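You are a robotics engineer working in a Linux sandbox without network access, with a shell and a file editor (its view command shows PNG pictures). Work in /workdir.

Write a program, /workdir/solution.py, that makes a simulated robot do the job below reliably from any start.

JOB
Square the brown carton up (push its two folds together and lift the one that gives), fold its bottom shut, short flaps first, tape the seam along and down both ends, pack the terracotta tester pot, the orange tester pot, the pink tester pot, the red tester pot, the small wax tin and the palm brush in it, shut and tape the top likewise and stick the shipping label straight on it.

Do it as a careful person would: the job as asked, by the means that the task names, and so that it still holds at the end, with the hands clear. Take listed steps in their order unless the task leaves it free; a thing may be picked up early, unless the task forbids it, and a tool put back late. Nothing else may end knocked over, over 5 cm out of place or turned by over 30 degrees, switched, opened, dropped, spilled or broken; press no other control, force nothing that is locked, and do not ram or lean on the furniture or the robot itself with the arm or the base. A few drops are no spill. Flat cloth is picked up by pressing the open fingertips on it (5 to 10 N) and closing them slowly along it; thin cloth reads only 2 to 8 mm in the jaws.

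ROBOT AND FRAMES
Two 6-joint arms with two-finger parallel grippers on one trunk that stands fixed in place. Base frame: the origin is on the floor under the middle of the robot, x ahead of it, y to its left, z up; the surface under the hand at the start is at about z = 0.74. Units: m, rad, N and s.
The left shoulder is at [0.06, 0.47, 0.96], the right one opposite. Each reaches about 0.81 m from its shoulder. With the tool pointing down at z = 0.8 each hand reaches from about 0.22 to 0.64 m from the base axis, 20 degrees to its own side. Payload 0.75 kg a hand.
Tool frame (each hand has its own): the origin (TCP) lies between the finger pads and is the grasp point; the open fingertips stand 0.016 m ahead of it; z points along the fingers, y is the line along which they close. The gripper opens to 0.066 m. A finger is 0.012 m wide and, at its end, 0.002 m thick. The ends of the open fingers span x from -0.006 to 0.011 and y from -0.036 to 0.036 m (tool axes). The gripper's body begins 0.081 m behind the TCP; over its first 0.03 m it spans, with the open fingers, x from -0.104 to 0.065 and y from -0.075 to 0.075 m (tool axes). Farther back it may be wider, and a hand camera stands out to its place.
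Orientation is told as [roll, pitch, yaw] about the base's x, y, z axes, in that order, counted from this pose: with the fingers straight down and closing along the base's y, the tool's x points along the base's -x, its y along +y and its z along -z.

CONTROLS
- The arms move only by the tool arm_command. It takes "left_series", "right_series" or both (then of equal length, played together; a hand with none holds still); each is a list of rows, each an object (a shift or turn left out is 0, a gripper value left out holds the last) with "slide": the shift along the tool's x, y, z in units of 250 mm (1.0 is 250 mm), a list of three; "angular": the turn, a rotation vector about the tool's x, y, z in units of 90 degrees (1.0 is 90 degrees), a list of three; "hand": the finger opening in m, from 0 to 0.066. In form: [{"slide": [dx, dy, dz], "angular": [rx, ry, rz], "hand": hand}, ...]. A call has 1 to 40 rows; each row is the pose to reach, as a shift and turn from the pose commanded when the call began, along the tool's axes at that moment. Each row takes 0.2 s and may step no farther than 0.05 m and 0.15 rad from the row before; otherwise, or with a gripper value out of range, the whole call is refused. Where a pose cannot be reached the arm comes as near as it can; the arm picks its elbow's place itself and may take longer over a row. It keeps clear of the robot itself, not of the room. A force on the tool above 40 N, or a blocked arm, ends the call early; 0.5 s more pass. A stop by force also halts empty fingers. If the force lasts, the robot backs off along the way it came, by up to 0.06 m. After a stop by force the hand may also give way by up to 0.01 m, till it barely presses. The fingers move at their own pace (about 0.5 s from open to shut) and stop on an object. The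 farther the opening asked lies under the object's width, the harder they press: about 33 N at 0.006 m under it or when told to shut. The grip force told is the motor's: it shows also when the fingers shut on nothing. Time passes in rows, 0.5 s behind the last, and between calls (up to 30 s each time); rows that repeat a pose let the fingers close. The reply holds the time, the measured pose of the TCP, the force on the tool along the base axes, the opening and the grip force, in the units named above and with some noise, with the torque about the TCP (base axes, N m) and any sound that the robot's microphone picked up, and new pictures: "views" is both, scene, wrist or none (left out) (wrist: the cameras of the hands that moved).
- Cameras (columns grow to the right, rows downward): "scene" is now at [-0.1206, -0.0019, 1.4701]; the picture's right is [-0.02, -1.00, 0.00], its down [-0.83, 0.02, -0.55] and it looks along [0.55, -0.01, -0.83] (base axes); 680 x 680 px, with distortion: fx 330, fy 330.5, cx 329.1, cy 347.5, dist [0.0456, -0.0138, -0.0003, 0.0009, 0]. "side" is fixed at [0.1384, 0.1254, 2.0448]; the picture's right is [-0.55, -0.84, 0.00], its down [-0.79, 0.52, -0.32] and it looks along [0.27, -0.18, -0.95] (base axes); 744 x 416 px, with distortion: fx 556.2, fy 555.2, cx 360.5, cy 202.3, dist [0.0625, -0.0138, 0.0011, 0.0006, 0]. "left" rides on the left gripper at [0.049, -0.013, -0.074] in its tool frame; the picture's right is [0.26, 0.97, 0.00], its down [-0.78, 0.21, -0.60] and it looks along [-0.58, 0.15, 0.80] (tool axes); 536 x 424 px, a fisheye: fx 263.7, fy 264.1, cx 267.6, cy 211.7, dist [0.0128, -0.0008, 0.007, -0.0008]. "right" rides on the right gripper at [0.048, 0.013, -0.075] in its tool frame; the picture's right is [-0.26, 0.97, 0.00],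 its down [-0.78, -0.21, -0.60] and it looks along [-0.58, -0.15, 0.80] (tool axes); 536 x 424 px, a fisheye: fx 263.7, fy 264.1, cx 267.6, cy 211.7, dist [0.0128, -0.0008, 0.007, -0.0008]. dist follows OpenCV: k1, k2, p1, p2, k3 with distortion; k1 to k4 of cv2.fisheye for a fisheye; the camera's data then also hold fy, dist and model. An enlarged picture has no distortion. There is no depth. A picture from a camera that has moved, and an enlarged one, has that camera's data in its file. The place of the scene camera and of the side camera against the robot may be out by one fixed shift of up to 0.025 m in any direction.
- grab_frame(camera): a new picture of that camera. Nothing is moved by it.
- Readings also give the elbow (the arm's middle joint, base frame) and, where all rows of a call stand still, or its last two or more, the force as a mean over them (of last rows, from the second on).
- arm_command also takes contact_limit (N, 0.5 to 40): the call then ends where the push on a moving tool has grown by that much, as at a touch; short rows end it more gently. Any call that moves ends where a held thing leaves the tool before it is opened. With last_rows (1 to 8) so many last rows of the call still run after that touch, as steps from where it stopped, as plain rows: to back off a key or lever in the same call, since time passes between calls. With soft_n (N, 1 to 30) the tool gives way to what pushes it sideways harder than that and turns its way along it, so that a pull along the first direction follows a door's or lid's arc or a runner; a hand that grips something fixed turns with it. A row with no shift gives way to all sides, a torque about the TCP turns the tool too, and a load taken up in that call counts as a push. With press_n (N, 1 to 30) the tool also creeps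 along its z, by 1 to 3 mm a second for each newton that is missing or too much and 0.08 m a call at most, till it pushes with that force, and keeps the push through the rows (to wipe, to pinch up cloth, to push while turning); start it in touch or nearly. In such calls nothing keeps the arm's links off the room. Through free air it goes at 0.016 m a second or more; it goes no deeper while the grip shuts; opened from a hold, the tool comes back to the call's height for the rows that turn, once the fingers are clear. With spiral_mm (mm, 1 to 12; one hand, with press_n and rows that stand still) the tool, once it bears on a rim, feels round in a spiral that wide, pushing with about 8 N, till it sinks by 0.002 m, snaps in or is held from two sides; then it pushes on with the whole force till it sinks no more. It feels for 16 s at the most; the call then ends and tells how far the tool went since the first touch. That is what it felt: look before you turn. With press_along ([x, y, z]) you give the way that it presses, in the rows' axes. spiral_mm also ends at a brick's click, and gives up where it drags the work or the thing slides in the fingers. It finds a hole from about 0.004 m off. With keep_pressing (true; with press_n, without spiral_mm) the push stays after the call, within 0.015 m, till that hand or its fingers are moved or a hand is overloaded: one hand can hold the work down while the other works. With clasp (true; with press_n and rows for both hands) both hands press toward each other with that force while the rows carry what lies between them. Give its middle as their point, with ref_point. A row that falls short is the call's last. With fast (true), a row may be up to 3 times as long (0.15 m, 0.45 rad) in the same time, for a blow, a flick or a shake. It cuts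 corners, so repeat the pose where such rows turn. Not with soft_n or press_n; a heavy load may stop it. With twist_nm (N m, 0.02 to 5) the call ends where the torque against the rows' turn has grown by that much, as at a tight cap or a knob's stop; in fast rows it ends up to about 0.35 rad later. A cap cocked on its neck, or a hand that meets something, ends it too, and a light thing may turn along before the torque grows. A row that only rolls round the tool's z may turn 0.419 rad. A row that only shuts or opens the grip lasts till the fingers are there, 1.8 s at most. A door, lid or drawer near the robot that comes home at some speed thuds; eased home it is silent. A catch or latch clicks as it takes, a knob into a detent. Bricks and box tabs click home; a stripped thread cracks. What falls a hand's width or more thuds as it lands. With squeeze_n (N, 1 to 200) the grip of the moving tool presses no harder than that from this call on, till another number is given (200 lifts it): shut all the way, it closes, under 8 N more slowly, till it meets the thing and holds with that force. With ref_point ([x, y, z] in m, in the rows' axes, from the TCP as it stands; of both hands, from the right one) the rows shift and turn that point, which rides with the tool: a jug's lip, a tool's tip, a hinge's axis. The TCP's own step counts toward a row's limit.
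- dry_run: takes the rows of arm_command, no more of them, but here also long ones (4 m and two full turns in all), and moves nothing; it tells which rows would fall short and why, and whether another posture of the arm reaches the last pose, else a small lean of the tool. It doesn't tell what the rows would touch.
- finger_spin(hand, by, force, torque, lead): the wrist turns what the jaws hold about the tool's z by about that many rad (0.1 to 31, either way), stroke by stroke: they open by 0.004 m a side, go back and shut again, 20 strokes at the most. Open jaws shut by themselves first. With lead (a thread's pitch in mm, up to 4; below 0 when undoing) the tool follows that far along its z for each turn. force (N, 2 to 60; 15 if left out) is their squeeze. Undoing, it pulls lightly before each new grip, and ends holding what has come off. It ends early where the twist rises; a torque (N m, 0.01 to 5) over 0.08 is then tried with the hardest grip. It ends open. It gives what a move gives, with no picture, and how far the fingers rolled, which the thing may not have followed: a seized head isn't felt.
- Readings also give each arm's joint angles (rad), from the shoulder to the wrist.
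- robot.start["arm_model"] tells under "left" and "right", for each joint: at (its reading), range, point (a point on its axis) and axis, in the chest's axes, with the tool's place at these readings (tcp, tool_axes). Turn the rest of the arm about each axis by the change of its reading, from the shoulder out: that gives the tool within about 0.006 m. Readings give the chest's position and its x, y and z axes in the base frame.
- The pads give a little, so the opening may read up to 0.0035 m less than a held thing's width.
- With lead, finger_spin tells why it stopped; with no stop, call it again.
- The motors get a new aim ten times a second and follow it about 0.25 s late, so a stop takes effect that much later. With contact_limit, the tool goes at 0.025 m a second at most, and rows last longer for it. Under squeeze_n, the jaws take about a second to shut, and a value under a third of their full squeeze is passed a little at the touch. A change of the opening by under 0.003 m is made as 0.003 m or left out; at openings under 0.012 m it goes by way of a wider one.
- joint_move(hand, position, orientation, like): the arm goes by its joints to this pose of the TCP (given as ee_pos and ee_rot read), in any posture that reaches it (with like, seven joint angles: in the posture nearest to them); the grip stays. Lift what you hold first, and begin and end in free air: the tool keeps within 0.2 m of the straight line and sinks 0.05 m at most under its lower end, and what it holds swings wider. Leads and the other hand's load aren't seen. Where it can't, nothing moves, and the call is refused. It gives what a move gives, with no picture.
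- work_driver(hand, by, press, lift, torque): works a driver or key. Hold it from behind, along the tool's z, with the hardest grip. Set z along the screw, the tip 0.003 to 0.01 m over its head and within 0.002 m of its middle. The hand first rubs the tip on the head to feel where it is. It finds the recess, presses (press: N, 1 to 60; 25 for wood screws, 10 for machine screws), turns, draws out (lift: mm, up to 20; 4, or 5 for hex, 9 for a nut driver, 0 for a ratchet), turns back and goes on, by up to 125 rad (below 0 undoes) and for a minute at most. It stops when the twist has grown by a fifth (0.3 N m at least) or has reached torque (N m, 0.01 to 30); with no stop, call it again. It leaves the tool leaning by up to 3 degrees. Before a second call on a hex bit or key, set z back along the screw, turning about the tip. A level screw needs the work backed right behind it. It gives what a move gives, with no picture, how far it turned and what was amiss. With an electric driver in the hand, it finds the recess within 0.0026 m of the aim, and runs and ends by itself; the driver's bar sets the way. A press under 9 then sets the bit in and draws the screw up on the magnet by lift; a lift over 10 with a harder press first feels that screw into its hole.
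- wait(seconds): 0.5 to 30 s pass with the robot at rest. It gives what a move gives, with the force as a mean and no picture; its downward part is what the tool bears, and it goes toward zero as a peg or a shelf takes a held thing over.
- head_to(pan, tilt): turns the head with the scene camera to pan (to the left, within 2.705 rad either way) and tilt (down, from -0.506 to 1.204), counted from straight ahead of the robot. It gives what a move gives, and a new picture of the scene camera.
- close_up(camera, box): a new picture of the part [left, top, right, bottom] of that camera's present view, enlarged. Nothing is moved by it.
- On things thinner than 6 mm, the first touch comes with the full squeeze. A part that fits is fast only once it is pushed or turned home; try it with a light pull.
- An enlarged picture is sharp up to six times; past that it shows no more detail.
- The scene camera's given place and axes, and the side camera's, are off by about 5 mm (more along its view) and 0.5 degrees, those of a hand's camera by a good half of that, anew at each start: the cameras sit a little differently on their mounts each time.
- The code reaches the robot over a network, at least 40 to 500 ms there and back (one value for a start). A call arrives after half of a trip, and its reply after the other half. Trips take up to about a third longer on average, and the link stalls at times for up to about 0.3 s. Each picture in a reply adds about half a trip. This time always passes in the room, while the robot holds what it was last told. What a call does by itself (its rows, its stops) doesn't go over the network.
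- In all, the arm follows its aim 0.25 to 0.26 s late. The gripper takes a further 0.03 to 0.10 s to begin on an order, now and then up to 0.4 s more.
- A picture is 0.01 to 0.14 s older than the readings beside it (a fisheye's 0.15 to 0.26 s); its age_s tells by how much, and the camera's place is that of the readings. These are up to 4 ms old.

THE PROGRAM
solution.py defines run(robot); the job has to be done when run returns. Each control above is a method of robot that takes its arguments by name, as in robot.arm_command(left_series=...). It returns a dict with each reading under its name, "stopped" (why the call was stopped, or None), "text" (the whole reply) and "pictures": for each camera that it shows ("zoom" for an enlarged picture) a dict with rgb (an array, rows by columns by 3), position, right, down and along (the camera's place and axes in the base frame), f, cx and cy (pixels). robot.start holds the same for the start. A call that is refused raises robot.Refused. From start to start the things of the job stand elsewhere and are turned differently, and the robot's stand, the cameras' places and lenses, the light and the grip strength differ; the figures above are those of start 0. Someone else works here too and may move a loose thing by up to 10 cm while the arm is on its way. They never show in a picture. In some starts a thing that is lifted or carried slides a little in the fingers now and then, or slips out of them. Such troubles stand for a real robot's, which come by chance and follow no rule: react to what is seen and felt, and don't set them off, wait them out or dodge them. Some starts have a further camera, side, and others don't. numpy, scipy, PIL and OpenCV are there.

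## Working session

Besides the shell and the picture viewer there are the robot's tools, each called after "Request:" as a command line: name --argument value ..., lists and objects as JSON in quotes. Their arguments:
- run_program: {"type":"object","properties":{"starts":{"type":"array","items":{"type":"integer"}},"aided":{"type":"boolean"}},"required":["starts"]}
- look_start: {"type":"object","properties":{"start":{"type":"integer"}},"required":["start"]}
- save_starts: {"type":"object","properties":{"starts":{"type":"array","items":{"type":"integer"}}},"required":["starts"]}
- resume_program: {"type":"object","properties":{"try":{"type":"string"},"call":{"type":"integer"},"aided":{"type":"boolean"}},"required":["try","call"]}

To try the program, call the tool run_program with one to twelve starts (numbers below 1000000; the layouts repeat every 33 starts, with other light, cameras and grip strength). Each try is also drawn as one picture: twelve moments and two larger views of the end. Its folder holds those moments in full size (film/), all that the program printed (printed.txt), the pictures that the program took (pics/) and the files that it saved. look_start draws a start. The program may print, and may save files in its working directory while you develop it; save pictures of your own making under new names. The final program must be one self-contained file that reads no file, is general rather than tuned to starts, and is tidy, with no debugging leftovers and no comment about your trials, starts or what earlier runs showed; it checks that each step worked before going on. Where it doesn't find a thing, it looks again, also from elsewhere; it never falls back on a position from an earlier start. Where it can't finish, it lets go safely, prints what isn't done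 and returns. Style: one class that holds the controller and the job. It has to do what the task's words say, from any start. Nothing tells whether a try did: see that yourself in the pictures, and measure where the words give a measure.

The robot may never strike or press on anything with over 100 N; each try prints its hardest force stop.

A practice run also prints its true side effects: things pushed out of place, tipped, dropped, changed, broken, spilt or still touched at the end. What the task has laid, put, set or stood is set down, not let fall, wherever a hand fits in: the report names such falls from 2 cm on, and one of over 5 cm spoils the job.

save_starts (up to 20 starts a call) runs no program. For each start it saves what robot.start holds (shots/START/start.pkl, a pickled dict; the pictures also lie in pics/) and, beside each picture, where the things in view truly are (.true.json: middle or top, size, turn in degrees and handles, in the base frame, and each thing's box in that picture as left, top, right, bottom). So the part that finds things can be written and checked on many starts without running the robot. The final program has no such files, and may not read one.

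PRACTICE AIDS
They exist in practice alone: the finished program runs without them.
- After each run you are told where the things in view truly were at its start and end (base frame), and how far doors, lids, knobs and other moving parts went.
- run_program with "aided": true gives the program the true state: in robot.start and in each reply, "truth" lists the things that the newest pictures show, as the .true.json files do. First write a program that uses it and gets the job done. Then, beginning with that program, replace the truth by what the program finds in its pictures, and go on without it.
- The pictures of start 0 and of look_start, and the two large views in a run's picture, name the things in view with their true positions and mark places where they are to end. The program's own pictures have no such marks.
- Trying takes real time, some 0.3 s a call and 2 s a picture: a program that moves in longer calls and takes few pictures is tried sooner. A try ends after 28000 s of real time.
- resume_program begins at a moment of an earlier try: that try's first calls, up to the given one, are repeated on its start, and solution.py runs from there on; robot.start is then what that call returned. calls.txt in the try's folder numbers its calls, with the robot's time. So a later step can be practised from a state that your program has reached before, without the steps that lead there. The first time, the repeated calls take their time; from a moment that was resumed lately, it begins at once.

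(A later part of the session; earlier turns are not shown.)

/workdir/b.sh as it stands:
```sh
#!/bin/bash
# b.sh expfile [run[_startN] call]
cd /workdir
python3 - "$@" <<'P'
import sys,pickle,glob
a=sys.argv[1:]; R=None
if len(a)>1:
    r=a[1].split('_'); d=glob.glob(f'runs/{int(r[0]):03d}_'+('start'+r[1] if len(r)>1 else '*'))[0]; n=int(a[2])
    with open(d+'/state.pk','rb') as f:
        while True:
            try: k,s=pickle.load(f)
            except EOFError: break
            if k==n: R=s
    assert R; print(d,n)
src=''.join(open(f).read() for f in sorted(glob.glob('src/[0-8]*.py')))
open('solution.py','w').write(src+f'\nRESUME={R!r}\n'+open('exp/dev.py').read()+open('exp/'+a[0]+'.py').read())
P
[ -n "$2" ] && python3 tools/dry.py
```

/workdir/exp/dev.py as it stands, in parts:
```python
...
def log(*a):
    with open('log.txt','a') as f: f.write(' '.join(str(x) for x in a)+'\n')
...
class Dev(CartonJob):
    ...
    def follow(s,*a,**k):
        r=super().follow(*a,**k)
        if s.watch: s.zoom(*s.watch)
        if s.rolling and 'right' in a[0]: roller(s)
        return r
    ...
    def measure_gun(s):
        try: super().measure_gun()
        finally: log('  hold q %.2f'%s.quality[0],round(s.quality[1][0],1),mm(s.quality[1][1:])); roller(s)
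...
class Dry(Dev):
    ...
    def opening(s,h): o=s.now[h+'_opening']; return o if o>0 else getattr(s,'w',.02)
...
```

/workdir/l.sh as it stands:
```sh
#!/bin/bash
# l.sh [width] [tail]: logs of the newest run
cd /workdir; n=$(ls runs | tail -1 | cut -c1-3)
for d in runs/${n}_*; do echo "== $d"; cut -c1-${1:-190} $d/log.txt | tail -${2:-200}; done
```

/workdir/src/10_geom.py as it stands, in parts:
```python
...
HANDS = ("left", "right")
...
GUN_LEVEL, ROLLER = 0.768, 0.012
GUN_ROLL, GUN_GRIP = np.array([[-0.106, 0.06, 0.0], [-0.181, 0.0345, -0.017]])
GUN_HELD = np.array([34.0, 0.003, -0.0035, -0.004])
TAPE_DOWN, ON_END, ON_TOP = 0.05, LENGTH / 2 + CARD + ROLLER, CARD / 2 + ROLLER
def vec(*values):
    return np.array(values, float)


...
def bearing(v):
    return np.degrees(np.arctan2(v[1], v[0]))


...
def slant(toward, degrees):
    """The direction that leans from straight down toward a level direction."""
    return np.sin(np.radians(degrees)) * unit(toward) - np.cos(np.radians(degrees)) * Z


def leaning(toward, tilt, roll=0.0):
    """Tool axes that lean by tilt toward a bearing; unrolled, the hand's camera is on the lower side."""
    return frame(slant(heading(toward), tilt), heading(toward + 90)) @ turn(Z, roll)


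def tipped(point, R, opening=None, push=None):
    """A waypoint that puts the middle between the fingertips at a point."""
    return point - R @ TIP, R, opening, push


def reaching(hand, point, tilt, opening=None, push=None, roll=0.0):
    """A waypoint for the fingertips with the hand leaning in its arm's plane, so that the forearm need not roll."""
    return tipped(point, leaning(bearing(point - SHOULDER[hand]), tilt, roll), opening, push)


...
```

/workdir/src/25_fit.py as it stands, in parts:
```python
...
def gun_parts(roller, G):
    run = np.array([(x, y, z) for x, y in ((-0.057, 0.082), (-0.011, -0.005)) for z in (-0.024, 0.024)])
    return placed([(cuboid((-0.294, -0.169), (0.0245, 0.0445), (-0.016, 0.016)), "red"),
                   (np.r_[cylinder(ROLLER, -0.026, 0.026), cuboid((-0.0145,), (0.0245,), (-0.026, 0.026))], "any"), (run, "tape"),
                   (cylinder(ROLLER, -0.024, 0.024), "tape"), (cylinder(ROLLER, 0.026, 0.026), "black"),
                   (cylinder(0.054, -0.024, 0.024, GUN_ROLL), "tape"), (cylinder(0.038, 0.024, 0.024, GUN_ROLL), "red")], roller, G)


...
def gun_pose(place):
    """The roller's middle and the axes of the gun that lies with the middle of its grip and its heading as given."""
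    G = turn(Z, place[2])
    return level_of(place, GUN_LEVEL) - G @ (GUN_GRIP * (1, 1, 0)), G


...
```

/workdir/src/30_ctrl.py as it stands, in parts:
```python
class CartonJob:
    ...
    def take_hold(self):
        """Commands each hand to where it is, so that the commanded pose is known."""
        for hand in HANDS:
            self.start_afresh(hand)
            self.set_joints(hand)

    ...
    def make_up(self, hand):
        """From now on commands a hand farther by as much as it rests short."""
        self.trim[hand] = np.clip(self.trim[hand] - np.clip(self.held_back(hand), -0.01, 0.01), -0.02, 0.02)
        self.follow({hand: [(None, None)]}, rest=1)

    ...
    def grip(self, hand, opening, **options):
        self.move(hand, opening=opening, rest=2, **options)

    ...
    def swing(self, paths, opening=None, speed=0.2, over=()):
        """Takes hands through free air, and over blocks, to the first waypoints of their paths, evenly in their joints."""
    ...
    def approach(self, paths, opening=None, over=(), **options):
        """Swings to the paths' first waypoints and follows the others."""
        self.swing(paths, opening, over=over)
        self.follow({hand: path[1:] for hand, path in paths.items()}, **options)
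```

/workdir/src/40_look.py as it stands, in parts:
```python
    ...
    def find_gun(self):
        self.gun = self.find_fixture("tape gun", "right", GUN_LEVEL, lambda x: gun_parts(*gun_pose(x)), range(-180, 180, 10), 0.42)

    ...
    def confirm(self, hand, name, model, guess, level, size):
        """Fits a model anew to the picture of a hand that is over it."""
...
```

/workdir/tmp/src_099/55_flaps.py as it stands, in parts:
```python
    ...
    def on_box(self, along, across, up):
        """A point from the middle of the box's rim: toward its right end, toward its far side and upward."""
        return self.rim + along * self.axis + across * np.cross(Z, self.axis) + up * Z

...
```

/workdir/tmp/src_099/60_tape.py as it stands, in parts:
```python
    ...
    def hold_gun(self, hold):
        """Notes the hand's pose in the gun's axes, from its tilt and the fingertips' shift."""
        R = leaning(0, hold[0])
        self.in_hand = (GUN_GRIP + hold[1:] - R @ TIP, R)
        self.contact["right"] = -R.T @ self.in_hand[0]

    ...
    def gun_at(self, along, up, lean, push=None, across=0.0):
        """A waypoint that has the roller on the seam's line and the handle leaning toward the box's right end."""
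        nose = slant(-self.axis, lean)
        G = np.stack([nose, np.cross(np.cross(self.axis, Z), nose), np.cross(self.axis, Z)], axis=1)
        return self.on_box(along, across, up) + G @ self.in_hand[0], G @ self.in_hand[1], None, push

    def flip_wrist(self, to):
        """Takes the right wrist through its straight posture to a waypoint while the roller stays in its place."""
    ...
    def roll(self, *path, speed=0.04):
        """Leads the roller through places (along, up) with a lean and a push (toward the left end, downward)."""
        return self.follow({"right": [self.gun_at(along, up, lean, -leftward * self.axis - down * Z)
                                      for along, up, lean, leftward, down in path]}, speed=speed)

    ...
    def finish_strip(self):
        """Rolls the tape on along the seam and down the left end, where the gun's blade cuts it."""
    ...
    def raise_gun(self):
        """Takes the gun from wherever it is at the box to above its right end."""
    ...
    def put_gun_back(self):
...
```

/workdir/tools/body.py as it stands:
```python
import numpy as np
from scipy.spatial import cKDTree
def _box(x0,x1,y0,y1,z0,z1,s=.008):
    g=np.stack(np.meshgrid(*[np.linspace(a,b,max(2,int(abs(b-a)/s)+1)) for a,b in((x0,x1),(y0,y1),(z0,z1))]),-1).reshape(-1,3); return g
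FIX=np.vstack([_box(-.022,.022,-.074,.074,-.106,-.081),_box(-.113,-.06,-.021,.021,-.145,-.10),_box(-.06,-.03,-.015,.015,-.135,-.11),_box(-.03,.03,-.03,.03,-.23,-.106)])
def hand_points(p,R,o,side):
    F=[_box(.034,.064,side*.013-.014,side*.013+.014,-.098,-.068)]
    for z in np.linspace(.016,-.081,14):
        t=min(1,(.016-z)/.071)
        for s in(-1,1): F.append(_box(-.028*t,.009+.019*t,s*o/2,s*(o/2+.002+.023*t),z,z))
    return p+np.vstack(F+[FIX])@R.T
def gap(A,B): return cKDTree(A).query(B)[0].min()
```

View /workdir/tmp/m.png

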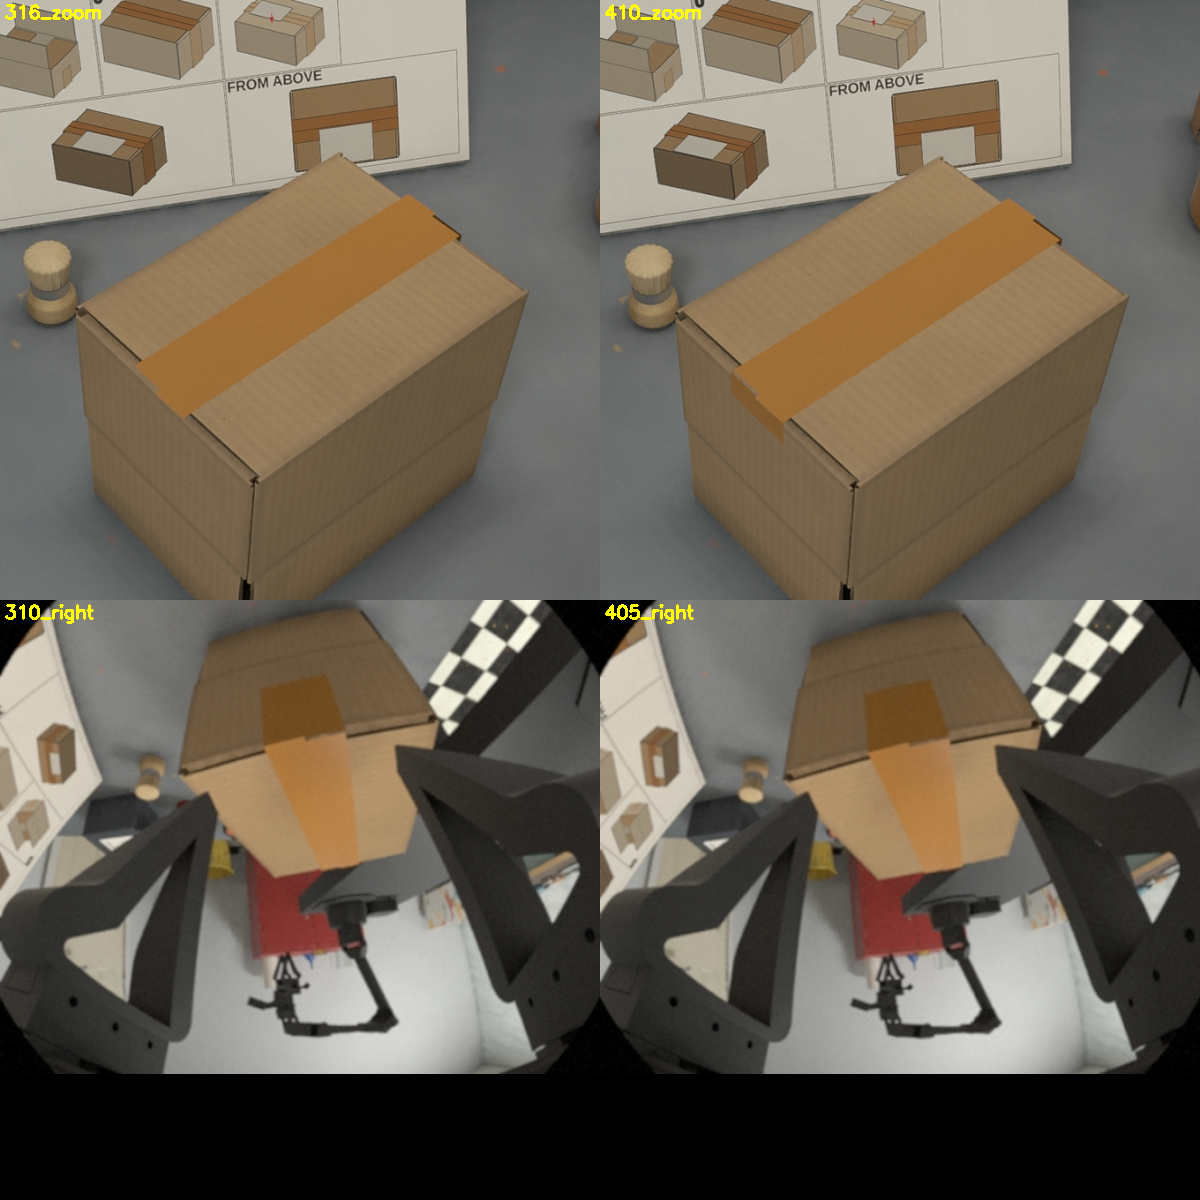

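View /workdir/tmp/m2.png

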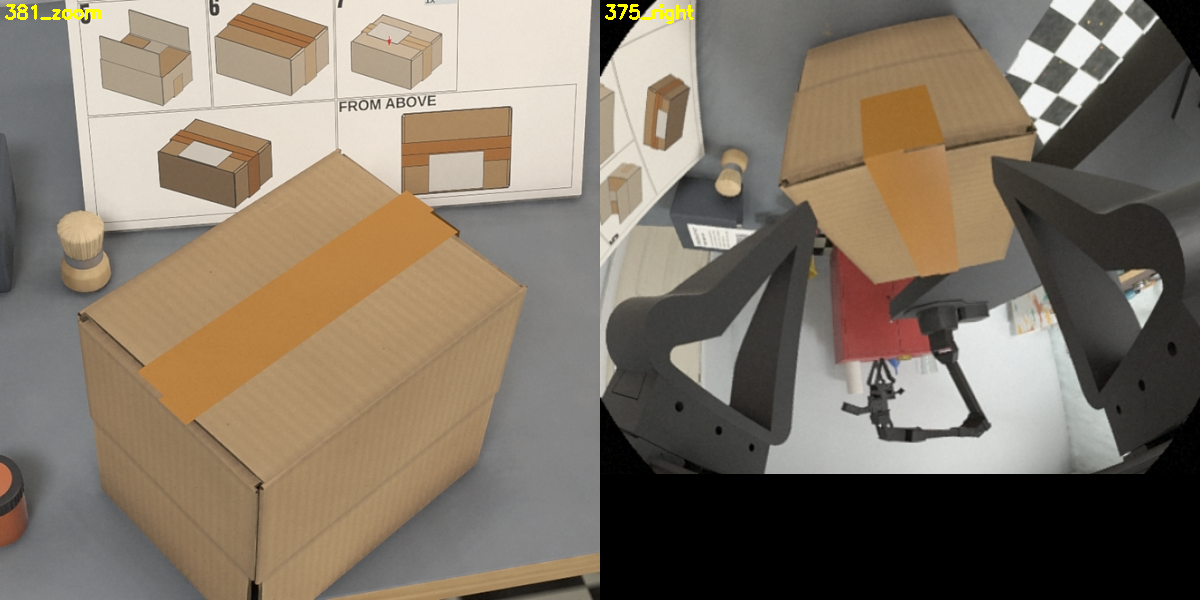

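```bash
cd /workdir; cat exp/e64.py; sed -n '150,$p' exp/dev.py; cat exp/full.py; cat tools/dry.py | head -50
```

```text
def script(b):
    b.rolling=True; b.watch=(b.on_box(.0,0,.04),.7); b.heard.clear(); b.hold_gun(GUN_HELD)
    b.start_strip(); b.finish_strip(); b.rolling=False; b.watch=None
    b.let_go('right'); log(b.strip_whole())
def fixgun(b):
    b.zoom(b.on_box(.08,0,.04),.6); roller(b); b.in_hand=b.true_hand; b.contact['right']=-b.in_hand[1].T@b.in_hand[0]
def truethings(b):
    for k,n in NAMES.items():
        if k in b.T: log('    ',n,b.T[k]['centre'],b.T[k].get('tilt'))
def script(b):
    b.work()
"""kinematic dry run of solution.py (resume state inside) to catch reach errors and bugs"""
import body,os,sys,pickle,numpy as np
os.makedirs('/workdir/tmp/dry',exist_ok=True); os.chdir('/workdir/tmp/dry')
for f in os.listdir('.'): os.remove(f)
G={}; exec(compile(open('/workdir/solution.py').read(),'solution.py','exec'),G)
Rot=G['Rotation']; st=pickle.loads(G['RESUME'])
class Mock:
    class Refused(Exception): pass
    def __init__(s):
        s.P=dict(st['sent']); s.q=st.get('q') or {h:G['postures'](h,*s.P[h])[0] for h in s.P}; s.q=dict(s.q); s.o={'left':.066,'right':.066}; s.t=0; s.n=st['n']; s.start=s.reply()
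    def reply(s):
        r=dict(stopped=None,text='',time_s=s.t,pictures={})
        for h,(p,R) in s.P.items():
            q=s.q[h]
            if q is None: q=np.zeros(6); print('DRY: no ik',h,p)
            q=q+G['joint_lag'](h,q,np.zeros(6),np.zeros(3),np.zeros(3)); p,R=G['arm_chain'](h,q)[:2]
            r.update({h+'_ee_pos':list(p),h+'_ee_rot':list(Rot.from_matrix(R@G['TOOL_DOWN']).as_euler('xyz')),h+'_joint angles':list(np.insert(q*G['JOINT_SIGN'][h],2,0)),
                h+'_force':[0,0,0],h+'_moment':[0,0,0],h+'_opening':s.o[h],h+'_grasp_force':0})
        return r
    def arm_command(s,**a):
        s.n+=1; P0=dict(s.P); n=max(len(a.get(h+'_series') or []) for h in s.P); assert n<=40; worst=1; step=0
        for k in range(n):
            for h in s.P:
                rows=a.get(h+'_series')
                if not rows: continue
                r=rows[k]; p0,R0=P0[h]; last=s.P[h]
                p=p0+R0@np.array(r['slide'])*.25; R=R0@Rot.from_rotvec(np.array(r['angular'])*np.pi/2).as_matrix()
                if np.linalg.norm(p-last[0])>0.05 or np.linalg.norm(G['rotvec'](last[1].T@R))>0.15: print('DRY: step too long',h,p)
                q=G['arm_joints'](h,p,R,s.q[h])
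                if q is not None: step=max(step,np.abs(q-s.q[h]).max()); s.q[h]=q
                s.P[h]=(p,R); s.o[h]=r.get('hand',s.o[h])
            if np.linalg.norm(s.P['left'][0]-s.P['right'][0])<.35: 
                A,B=[body.hand_points(*s.P[h],s.o[h],1 if h=='right' else -1) for h in s.P]; d,i=body.cKDTree(A).query(B); j=d.argmin()
                if d[j]<worst: worst=d[j]; who=[(h,np.round((x-s.P[h][0])@s.P[h][1]*1000).astype(int).tolist()) for h,x in zip(s.P,(A[i[j]],B[j]))]
        if worst<.03: print(f'DRY #{s.n}: hands {worst*1000:.0f} mm apart',who)
        if step>.5: print(f'DRY #{s.n}: joint step {step:.2f}')
        s.t+=n*.2+.7; return s.reply()
    def joint_move(s,hand,position,orientation,like=None):
        s.n+=1; s.P[hand]=(np.array(position),Rot.from_euler('xyz',orientation).as_matrix()@G['TOOL_DOWN'])
        s.q[hand]=G['arm_joints'](hand,*s.P[hand],np.delete(like,2)*G['JOINT_SIGN'][hand] if like else s.q[hand]); return s.reply()
    def wait(s,seconds): s.n+=1; s.t+=seconds; return s.reply()
    def pic(s,name):
        s.n+=1; r=s.reply(); r['pictures']={name:dict(st['lens'],rgb=np.zeros((680,680,3),np.uint8))}; return r
    def close_up(s,**a): return s.pic('zoom')
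    def grab_frame(s,camera): return s.pic(camera)
    def head_to(s,**a): return s.pic('scene')
G['DRY']=True
m=Mock(); G['run'](m)
L=open('log.txt').read() if os.path.exists('log.txt') else ''
print('DRY t=%.0f'%m.t, 'ok' if 'Error' not in L else L[-330:])
```

```bash
cd /workdir; cat > exp/e67.py <<'E'
def script(b):
    b.rolling=True; b.watch=(b.on_box(-.08,0,.0),.5); b.heard.clear()
    b.finish_strip(); b.rolling=False; b.watch=None
E
./b.sh e67 102_13 294
```

```text
runs/102_start13 294
DRY t=43 ok
```

Request:
resume_program --try "102_start13" --call 294 --aided true

```text
start 13: the program ran to its end; ended at 604 s after 34 calls; force stops 0; side effects: kit gun is still touched; picture: runs/103_start13/film.png
truly, at the start (base frame, m): terracotta tester pot middle [0.391, 0.027, 0.766], turned 76.0 degrees; brown carton inside top [0.411, -0.214, 0.823], turned -103.0 degrees; orange tester pot middle [0.321, 0.031, 0.766], turned -10.0 degrees; pink tester pot middle [0.407, 0.108, 0.766], turned -172.0 degrees; red tester pot middle [0.545, -0.05, 0.766], turned -48.0 degrees; small wax tin middle [0.547, 0.117, 0.754], turned -179.0 degrees; palm brush middle [0.421, -0.045, 0.771], turned 142.0 degrees; shipping label middle [0.636, 0.055, 0.815], turned -97.0 degrees; brown carton left wall middle [0.461, -0.194, 0.748], turned to 2.0 degrees (shut 90.0, open 0.0); brown carton back wall middle [0.419, -0.38, 0.751], turned to 178.0 degrees (shut 90.0, open 0.0); brown carton front bottom flap middle [0.365, -0.204, 0.742], turned to 0.0 degrees (shut 90.0, open 0.0); brown carton left bottom flap middle [0.375, -0.175, 0.748], turned to 0.0 degrees (shut 90.0, open 0.0); brown carton back bottom flap middle [0.33, -0.36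, 0.751], turned to 0.0 degrees (shut 90.0, open 0.0); brown carton left top flap middle [0.546, -0.214, 0.748], turned to 0.0 degrees (shut 90.0, open 0.0); brown carton front top flap middle [0.543, -0.244, 0.742], turned to 0.0 degrees (shut 90.0, open 0.0); brown carton back top flap middle [0.508, -0.4, 0.751], turned to 0.0 degrees (shut 90.0, open 0.0)
truly, at the end (base frame, m): brown carton middle [0.325, -0.223, 0.871], turned -59.0 degrees; terracotta tester pot middle [0.391, 0.027, 0.766], turned 76.0 degrees; brown carton inside top [0.394, -0.18, 0.916], turned -59.0 degrees; orange tester pot middle [0.326, 0.109, 0.766], turned -16.0 degrees; pink tester pot middle [0.407, 0.108, 0.766], turned -172.0 degrees; red tester pot middle [0.49, 0.059, 0.766], turned -104.0 degrees; small wax tin middle [0.547, 0.117, 0.754], turned -179.0 degrees; palm brush middle [0.611, -0.062, 0.771], turned -175.0 degrees; shipping label middle [0.636, 0.055, 0.815], turned -97.0 degrees; red tape gun middle [0.412, -0.209, 1.149], turned -64.0 degrees; brown carton back bottom flap middle [0.432, -0.162, 0.922], turned to 90.3 degrees (shut 90.0, open 0.0); brown carton front bottom flap middle [0.359, -0.201, 0.922], turned to 90.2 degrees (shut 90.0, open 0.0); brown carton right bottom flap middle [0.433, -0.242, 0.918], turned to 90.0 degrees (shut 90.0, open 0.0); brown carton left bottom flap middle [0.358, -0.122, 0.918], turned to 90.0 degrees (shut 90.0, open 0.0); brown carton back wall middle [0.467, -0.141, 0.871], turned to 91.6 degrees (shut 90.0, open 0.0); brown carton right wall middle [0.454, -0.278, 0.871], turned to 88.4 degrees (shut 90.0, open 0.0)
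truly, parts that move: brown carton left wall turns from 90 (shut) to 0 (open) degrees: 2 at the start, 2 to 134.4 on the way, 88.4 at the end; brown carton back wall turns from 90 (shut) to 0 (open) degrees: 178 at the start, 45.6 to 178 on the way, 91.6 at the end; brown carton front bottom flap turns from 90 (shut) to 0 (open) degrees: 0 at the start, -0.7 to 90.3 on the way, 90.2 at the end; brown carton left bottom flap turns from 90 (shut) to 0 (open) degrees: 0 at the start, 0 to 105.2 on the way, 90 at the end; brown carton back bottom flap turns from 90 (shut) to 0 (open) degrees: 0 at the start, 0 to 90.3 on the way, 90.3 at the end; brown carton left top flap turns from 90 (shut) to 0 (open) degrees: 0 at the start, 0 to 0 on the way, -0 at the end; brown carton front top flap turns from 90 (shut) to 0 (open) degrees: 0 at the start, -4.3 to 0.8 on the way, -0.1 at the end; brown carton back top flap turns from 90 (shut) to 0 (open) degrees: 0 at the start, 0 to 6.5 on the way, 2.1 at the end
```

```bash
cd /workdir; ./l.sh 200; python3 tools/m.py last -k zoom -c 4 -s 400
```

```text
== runs/103_start13
#294 t=559 real=0 > finish_strip
  #302 [20 -1 11] true [15 -2 14] ax [0 3] lean -18 rot [-1 -2 -1] F [ 5 -6 -2] box 0 o22.0 rip
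  #304 [-30   0  11] true [-34   0  14] ax [0 3] lean -18 rot [-1 -2 -1] F [ 4 -4  0] box 0 o22.0 rip rip
  #306 [-75   0  11] true [-77  -1  14] ax [-1  3] lean -18 rot [-1 -2  0] F [ 7 -5  1] box 0 o22.0 rip
  #308 [-103   -1   11] true [-106   -1   14] ax [-1  3] lean -18 rot [ 0 -2  0] F [ 6 -5 -2] box 0 o22.0 rip
  #310 [-138   -2  -13] true [-142   -2  -13] ax [-2  1] lean -61 rot [ 0 -1 -1] F [13 -7 -6] box 0 o22.0
  #312 [-139    0   -7] true [-143    1   -7] ax [-1  1] lean -61 rot [ 0 -1 -1] F [11 -6 -6] box 0 o22.0
  #314 [-119    2  -12] true [-126    2  -15] ax [-2  1] lean -61 rot [ 1 -1 -2] F [-17   9  -4] box 0 o22.0
  #316 [-115   -1  -20] true [-127    0  -29] ax [-2  1] lean -58 rot [ 0 -1 -4] F [-16   9  -5] box 0 o22.5
  #318 [-115    0  -29] true [-127    0  -38] ax [-2  1] lean -58 rot [ 1 -2 -4] F [-1 -1 -1] box 0 o22.5
  #320 [-114   -1  -50] true [-127   -1  -61] ax [-2  1] lean -57 rot [ 0 -1 -5] F [-4  1  0] box 0 o22.5
  #322 [-110    2  -47] true [-132    1  -53] ax [-2  1] lean -31 rot [ 2 -2 -7] F [-12   6  -5] box 0 o23.0 snap
  #324 [39 -1 80] true [19  3 78] ax [-1  1] lean -15 rot [ 0  0 -6] F [-4  8  1] box 0 o22.7
end #328 t=604 real=53
runs/103_start13 15
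```

View /workdir/tmp/m.png

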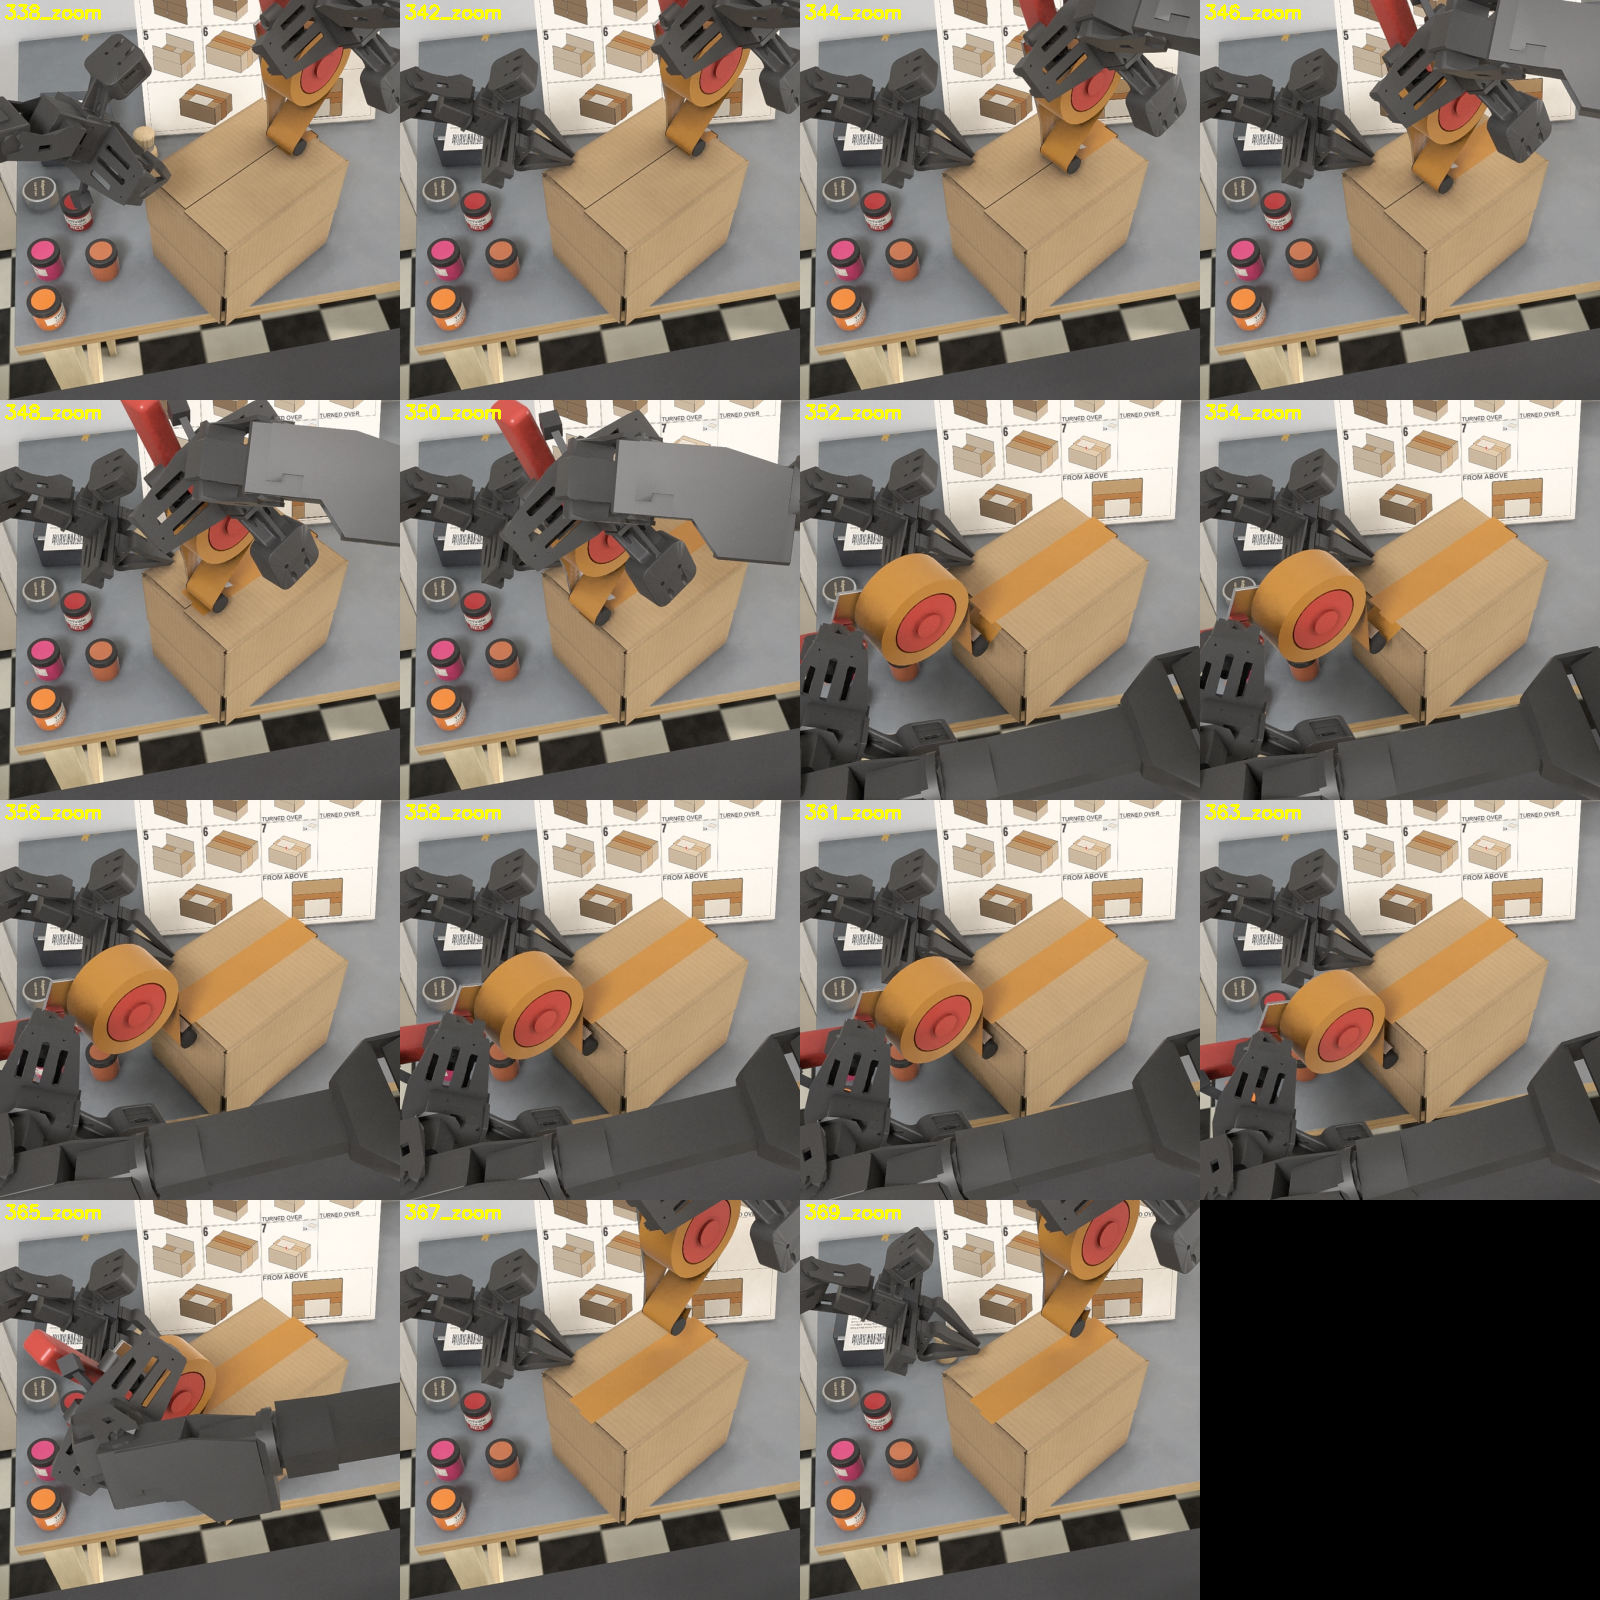

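```bash
cd /workdir; for d in $(grep -l "true \[" runs/09[4-9]*/log.txt); do echo == $d; grep -E "true \[-1[0-9][0-9]" $d | cut -c1-150; done | tail -48
```

```text
== runs/094_start9/log.txt
== runs/095_start9/log.txt
== runs/096_start9/log.txt
  #615 [-123  -18    9] true [-117  -18    6] ax [-3  4] lean -34 rot [ 1 -1  2] F [ 9 -6 -6] box 7 o22.0
  #617 [-138   -3  -15] true [-130   -3  -17] ax [-2  1] lean -64 rot [ 1 -2  2] F [14 -7 -2] box 7 o22.0
  #619 [-135    1   -7] true [-129    1  -11] ax [-2  1] lean -64 rot [ 1 -2  2] F [ 1  0 -9] box 7 o22.0
  #621 [-124   -1  -11] true [-119   -1  -16] ax [-3  0] lean -63 rot [ 2 -2  1] F [-22   8  -5] box 7 o22.0 snap rip
  #623 [-124   -2  -18] true [-119   -1  -23] ax [-3 -1] lean -63 rot [ 3 -2  1] F [-4 -1 -1] box 7 o22.0 rip
  #625 [-124   -3  -28] true [-120   -2  -35] ax [-4 -1] lean -63 rot [ 3 -2  1] F [-6 -1  0] box 7 o22.0
  #627 [-125   -3  -48] true [-119   -4  -54] ax [-3  0] lean -63 rot [ 2 -2  1] F [-9  1 -1] box 7 o22.0 rip snap rip
  #629 [-124   -1  -44] true [-123   -2  -50] ax [-2  0] lean -38 rot [ 3 -2  0] F [-17   6  -7] box 7 o22.0 snap rip snap
== runs/097_start9/log.txt
  #617 [-138   -2  -13] true [-138   -7  -24] ax [-4  1] lean -60 rot [ 1 -4 -2] F [13 -7 -2] box 7 o22.2
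  #619 [-137    2   -5] true [-138   -3  -16] ax [-4  1] lean -59 rot [ 1 -4 -2] F [-11   6  -7] box 7 o22.2
  #621 [-115   -1  -11] true [-119   -7  -26] ax [-6  1] lean -59 rot [ 3 -4 -4] F [-18   8  -7] box 7 o22.9 rip
  #623 [-106   -3  -20] true [-119  -16  -43] ax [-10   1] lean -55 rot [ 5 -7 -7] F [-17   7  -7] box 7 o24.0
  #625 [-104   -1  -31] true [-120  -17  -57] ax [-11   1] lean -54 rot [ 6 -8 -8] F [ 2 -4 -1] box 7 o24.2
  #627 [-103   -1  -50] true [-121  -17  -77] ax [-12   1] lean -53 rot [ 6 -9 -9] F [-5  0 -2] box 7 o24.2
  #629 [-102    8  -37] true [-128  -11  -51] ax [-10   4] lean -29 rot [ 6 -9 -9] F [-12   6  -3] box 7 o24.4 snap
== runs/098_start5/log.txt
  #255 [-121  -10   -1] true [-125  -11    0] ax [0 4] lean -16 rot [-1 -1 -1] F [ 6 -6 -7] box 3 o21.8 rip
  #257 [-138   -2  -13] true [-138   -3  -16] ax [-1  1] lean -61 rot [ 0 -1  0] F [13 -6 -4] box 2 o21.8
  #259 [-139    0   -6] true [-140    0   -9] ax [-1  1] lean -61 rot [ 0 -1 -1] F [ 4 -4 -7] box 2 o21.8
  #261 [-121    0  -13] true [-123    1  -18] ax [-2  1] lean -61 rot [ 1 -1 -1] F [-17   9  -6] box 2 o21.8 rip
  #263 [-119    0  -23] true [-122   -2  -28] ax [-2  1] lean -61 rot [ 1 -1 -1] F [-17   9  -6] box 2 o21.8
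  #265 [-118   -1  -32] true [-122   -4  -38] ax [-2  1] lean -60 rot [ 1 -2 -2] F [-4  0 -1] box 2 o22.1 rip
  #267 [-118   -1  -49] true [-123   -4  -56] ax [-2  1] lean -60 rot [ 1 -2 -2] F [-5  0  0] box 2 o22.1
  #269 [-116    2  -48] true [-129   -3  -53] ax [-3  1] lean -33 rot [ 3 -3 -4] F [-13   6  -6] box 3 o22.1 snap
== runs/099_start0/log.txt
  #712 [-103   -2   11] true [-105   -6   14] ax [-2  2] lean -19 rot [ 1 -1  0] F [ 6 -6  0] box 0 o21.8 rip
  #714 [-138   -3  -14] true [-145   -8  -12] ax [-1  1] lean -61 rot [ 0 -1 -1] F [12 -7 -3] box 0 o21.8
  #716 [-136    1   -7] true [-143   -3   -7] ax [-1  1] lean -61 rot [ 0 -1 -1] F [ 1 -1 -9] box 0 o21.8
  #718 [-119    2  -12] true [-125   -3  -12] ax [-2  1] lean -62 rot [ 0 -1 -1] F [-16   9  -6] box 0 o21.8
  #720 [-116   -1  -20] true [-126   -4  -24] ax [-1  1] lean -60 rot [ 0  0 -3] F [-16   8  -7] box 0 o22.1 rip
  #722 [-116   -1  -30] true [-125   -5  -33] ax [-1  1] lean -60 rot [ 0 -1 -2] F [-6  1 -1] box 0 o21.8
  #724 [-115   -1  -49] true [-127   -5  -53] ax [-1  1] lean -59 rot [ 0 -1 -3] F [-5  0 -1] box 0 o21.8 rip snap rip
  #726 [-115    1  -49] true [-130   -4  -51] ax [0 1] lean -33 rot [ 1 -1 -4] F [-14   6  -7] box 0 o22.1 snap
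```

```bash
cd /workdir; grep -n "def gun_parts" -A22 src/25_fit.py; grep -n "def gun_pose" -A6 src/25_fit.py
```

```text
50:def gun_parts(roller, G):
51-    run = np.array([(x, y, z) for x, y in ((-0.057, 0.082), (-0.011, -0.005)) for z in (-0.024, 0.024)])
52-    return placed([(cuboid((-0.294, -0.169), (0.0245, 0.0445), (-0.016, 0.016)), "red"),
53-                   (np.r_[cylinder(ROLLER, -0.026, 0.026), cuboid((-0.0145,), (0.0245,), (-0.026, 0.026))], "any"), (run, "tape"),
54-                   (cylinder(ROLLER, -0.024, 0.024), "tape"), (cylinder(ROLLER, 0.026, 0.026), "black"),
55-                   (cylinder(0.054, -0.024, 0.024, GUN_ROLL), "tape"), (cylinder(0.038, 0.024, 0.024, GUN_ROLL), "red")], roller, G)
56-
57-
58-def label_parts(middle, yaw):
59-    return placed([(cuboid(*(np.outer(LABEL, (-0.5, 0.5))), (0,)), "paper")], middle, turn(Z, yaw))
60-
61-
62-def feeder_parts(place):
63-    middle = level_of(place, LABEL_LEVEL)
64-    return placed([(cuboid(*FEEDER), "dark")], middle, turn(Z, place[2])) + label_parts(middle, place[2])
65-
66-
67-def gun_pose(place):
68-    """The roller's middle and the axes of the gun that lies with the middle of its grip and its heading as given."""
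69-    G = turn(Z, place[2])
70-    return level_of(place, GUN_LEVEL) - G @ (GUN_GRIP * (1, 1, 0)), G
71-
72-
67:def gun_pose(place):
68-    """The roller's middle and the axes of the gun that lies with the middle of its grip and its heading as given."""
69-    G = turn(Z, place[2])
70-    return level_of(place, GUN_LEVEL) - G @ (GUN_GRIP * (1, 1, 0)), G
71-
72-
73-def arm_parts(hand, q, opening):
```

```bash
cd /workdir
cat > exp/e68.py <<'E'
def take(b,tilt,dx):
    def holding(up, back=0.0):
        roller, G = gun_pose(b.gun)
        return tipped(roller + G @ (GUN_GRIP + dx*X + up * Z - back * slant(X, tilt)), G @ leaning(0, tilt))
    b.find_gun()
    b.approach({"right": [holding(0.14), holding(0.05, 0.03)]}, 0.05)
    b.make_up("right")
    b.gun = b.confirm("right", "tape gun", lambda x: gun_parts(*gun_pose(x)), b.gun, GUN_LEVEL, 0.4)
    b.follow({"right": [holding(0.02, 0.03), holding(0)]}, speed=0.06)
    b.make_up("right"); b.grip("right", 0.0); b.hold_gun(GUN_HELD+vec(tilt-30,dx,0,0))
    log('grip',b.opening('right'),b.now['right_grasp_force'])
    b.swing({"right": [holding(0.16)]}, speed=0.08)
def script(b):
    def holding(up, push=None):
        return tipped(b.on_box(-0.06, 0.066, up), leaning(bearing(b.axis) - 41, 60), 0.01, push)
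    b.follow({"left": [reaching("left", b.on_box(-0.045, 0, 0.02), 52, push=0),reaching("left", b.on_box(-0.12, 0.04, 0.06), 45)]})
    b.approach({"left": [holding(0.03), holding(0.003, -15 * Z)]}, speed=0.05)
    for dz,tilt,dx in ((.006,30,0),(.012,30,0),(0,30,0)):
        log('=====',dz,tilt,dx); GUN_GRIP[2]=-.017+dz; take(b,tilt,dx)
        b.swing({"right": [b.gun_at(0.2, 0.03, 52), b.gun_at(0.13, -TAPE_DOWN, 52), b.gun_at(0.12, 0.03, 35)]})
        b.roll((0.17, 0.015, 52, 0, 0), speed=0.08); b.measure_gun()
        b.roll((0.12,0.04,35,0,0)); b.flip_wrist(b.gun_at(.11,.04,-20)); b.roll((-.1,.04,-20,0,0),(-.145,.02,-50,0,0),(-.145,-.02,-62,0,0),speed=.1); b.make_up('right')
        b.rolling=True; b.watch=(b.on_box(-.15,0,.0),.5)
        for a in (.008,0,-.005,-.01,-.016,.012): b.roll((-ON_END-a,-.02,-62,0,0))
        b.rolling=False; b.watch=None
        b.roll((-ON_END - 0.03, 0.06, -30, 0, 0), (0.03, 0.08, -20, 0, 0), speed=0.1)
        b.raise_gun(); b.put_gun_back()
E
./b.sh e68 102_13 351
```

```text
runs/102_start13 351
DRY t=280 ok
```

Request:
resume_program --try "102_start13" --call 351 --aided true

```text
start 13: the program ran to its end; ended at 721 s after 16 calls; force stops 0; side effects: kit carton back bottom is still touched; picture: runs/104_start13/film.png
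truly, at the start (base frame, m): terracotta tester pot middle [0.391, 0.027, 0.766], turned 76.0 degrees; brown carton inside top [0.411, -0.214, 0.823], turned -103.0 degrees; orange tester pot middle [0.321, 0.031, 0.766], turned -10.0 degrees; pink tester pot middle [0.407, 0.108, 0.766], turned -172.0 degrees; red tester pot middle [0.545, -0.05, 0.766], turned -48.0 degrees; small wax tin middle [0.547, 0.117, 0.754], turned -179.0 degrees; palm brush middle [0.421, -0.045, 0.771], turned 142.0 degrees; shipping label middle [0.636, 0.055, 0.815], turned -97.0 degrees; brown carton left wall middle [0.461, -0.194, 0.748], turned to 2.0 degrees (shut 90.0, open 0.0); brown carton back wall middle [0.419, -0.38, 0.751], turned to 178.0 degrees (shut 90.0, open 0.0); brown carton front bottom flap middle [0.365, -0.204, 0.742], turned to 0.0 degrees (shut 90.0, open 0.0); brown carton left bottom flap middle [0.375, -0.175, 0.748], turned to 0.0 degrees (shut 90.0, open 0.0); brown carton back bottom flap middle [0.33, -0.36, 0.751], turned to 0.0 degrees (shut 90.0, open 0.0); brown carton left top flap middle [0.546, -0.214, 0.748], turned to 0.0 degrees (shut 90.0, open 0.0); brown carton front top flap middle [0.543, -0.244, 0.742], turned to 0.0 degrees (shut 90.0, open 0.0); brown carton back top flap middle [0.508, -0.4, 0.751], turned to 0.0 degrees (shut 90.0, open 0.0)
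truly, at the end (base frame, m): brown carton middle [0.326, -0.222, 0.871], turned -59.0 degrees; terracotta tester pot middle [0.391, 0.027, 0.766], turned 76.0 degrees; brown carton inside top [0.396, -0.179, 0.916], turned -59.0 degrees; orange tester pot middle [0.326, 0.109, 0.766], turned -16.0 degrees; pink tester pot middle [0.407, 0.108, 0.766], turned -172.0 degrees; red tester pot middle [0.49, 0.059, 0.766], turned -104.0 degrees; small wax tin middle [0.547, 0.117, 0.754], turned -179.0 degrees; palm brush middle [0.611, -0.062, 0.771], turned -175.0 degrees; shipping label middle [0.636, 0.055, 0.815], turned -97.0 degrees; brown carton left bottom flap middle [0.359, -0.121, 0.918], turned to 90.0 degrees (shut 90.0, open 0.0); brown carton back bottom flap middle [0.433, -0.162, 0.922], turned to 90.3 degrees (shut 90.0, open 0.0); brown carton back wall middle [0.468, -0.141, 0.871], turned to 91.6 degrees (shut 90.0, open 0.0); brown carton left wall middle [0.339, -0.085, 0.871], turned to 88.4 degrees (shut 90.0, open 0.0); brown carton front bottom flap middle [0.361, -0.201, 0.922], turned to 90.2 degrees (shut 90.0, open 0.0); red tape gun middle [0.451, -0.71, 0.769], turned 17.0 degrees; brown carton left top flap middle [0.339, -0.085, 0.784], turned to -0.0 degrees (shut 90.0, open 0.0)
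truly, parts that move: brown carton left wall turns from 90 (shut) to 0 (open) degrees: 2 at the start, 2 to 88.5 on the way, 88.4 at the end; brown carton back wall turns from 90 (shut) to 0 (open) degrees: 178 at the start, 91.6 to 178 on the way, 91.6 at the end; brown carton front bottom flap turns from 90 (shut) to 0 (open) degrees: 0 at the start, 0 to 90.3 on the way, 90.2 at the end; brown carton left bottom flap turns from 90 (shut) to 0 (open) degrees: 0 at the start, 0 to 90 on the way, 90 at the end; brown carton back bottom flap turns from 90 (shut) to 0 (open) degrees: 0 at the start, 0 to 90.3 on the way, 90.3 at the end; brown carton left top flap turns from 90 (shut) to 0 (open) degrees: 0 at the start, 0 to 0 on the way, -0 at the end; brown carton front top flap turns from 90 (shut) to 0 (open) degrees: 0 at the start, -0.4 to 0 on the way, -0.4 at the end; brown carton back top flap turns from 90 (shut) to 0 (open) degrees: 0 at the start, 0 to 0 on the way, 0 at the end
```

```bash
cd /workdir; ./l.sh 170
```

```text
== runs/104_start13
===== 0.006 30 0
  #358 gun [ 0.458 -0.676 -9.64 ] 
  #363 confirm [3 0] q 0.70 err [-2 -5]
grip 0.0217 21.7
   #367 ['stopped in row 13 (right hand): the held thing left the tool; the commanded pose is now the measured one']
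line 1951, in run line 2011, in script line 2004, in take line 857, in swing line 876, in lead_joints line 1884, in play line 806, in play RuntimeError: stopped in row 13
end #367 t=721 real=25
```

```bash
cd /workdir; for d in runs/*; do g=$(grep -oh "o=2[12]\.[0-9] g=[0-9]*" $d/log.txt 2>/dev/null | sed 's/.*g=//' | sort -n | uniq -c | sort -rn | head -2 | awk '{printf "%s(x%s) ",$2,$1}'); [ -n "$g" ] && echo "$d $g"; done | tail -22; grep -n "squeeze" runs/102_start13/calls.txt | cut -c1-60,400-520 | head -5; sed -n '1,3p' runs/102_start13/calls.txt | cut -c1-200
```

```text
runs/013_start11 2(x1) 
runs/023_start22 4(x2) 
runs/051_start22 33(x4) 
runs/052_start22 33(x3) 
runs/053_start22 33(x4) 34(x2) 
runs/054_start22 33(x2) 
runs/055_start22 33(x6) 34(x4) 
runs/056_start22 33(x9) 32(x2) 
runs/057_start22 33(x21) 34(x3) 
runs/058_start22 33(x12) 34(x2) 
runs/059_start22 33(x11) 34(x4) 
runs/060_start22 33(x2) 
runs/061_start22 33(x13) 34(x1) 
runs/062_start22 33(x14) 32(x1) 
runs/063_start22 33(x10) 
runs/064_start22 33(x4) 32(x1) 
runs/075_start22 33(x11) 34(x5) 
1 0.8 s joint_move
2 1.6 s joint_move
3 4.6 s arm_command
```

```bash
cd /workdir; cat > exp/e69.py <<'E'
def script(b):
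    b.take_hold()
    for h in HANDS:
        b.grip(h,0.0); b.grip(h,0.0); log(h,b.now[h+'_grasp_force']); b.grip(h,.03)
    b.grip(h,0.0,squeeze_n=22); log(b.now[h+'_grasp_force']); b.grip(h,.03,squeeze_n=200); b.grip(h,0.0); b.grip(h,0.0); log(b.now[h+'_grasp_force'])
E
./b.sh e69
```

```text
(no output)
```

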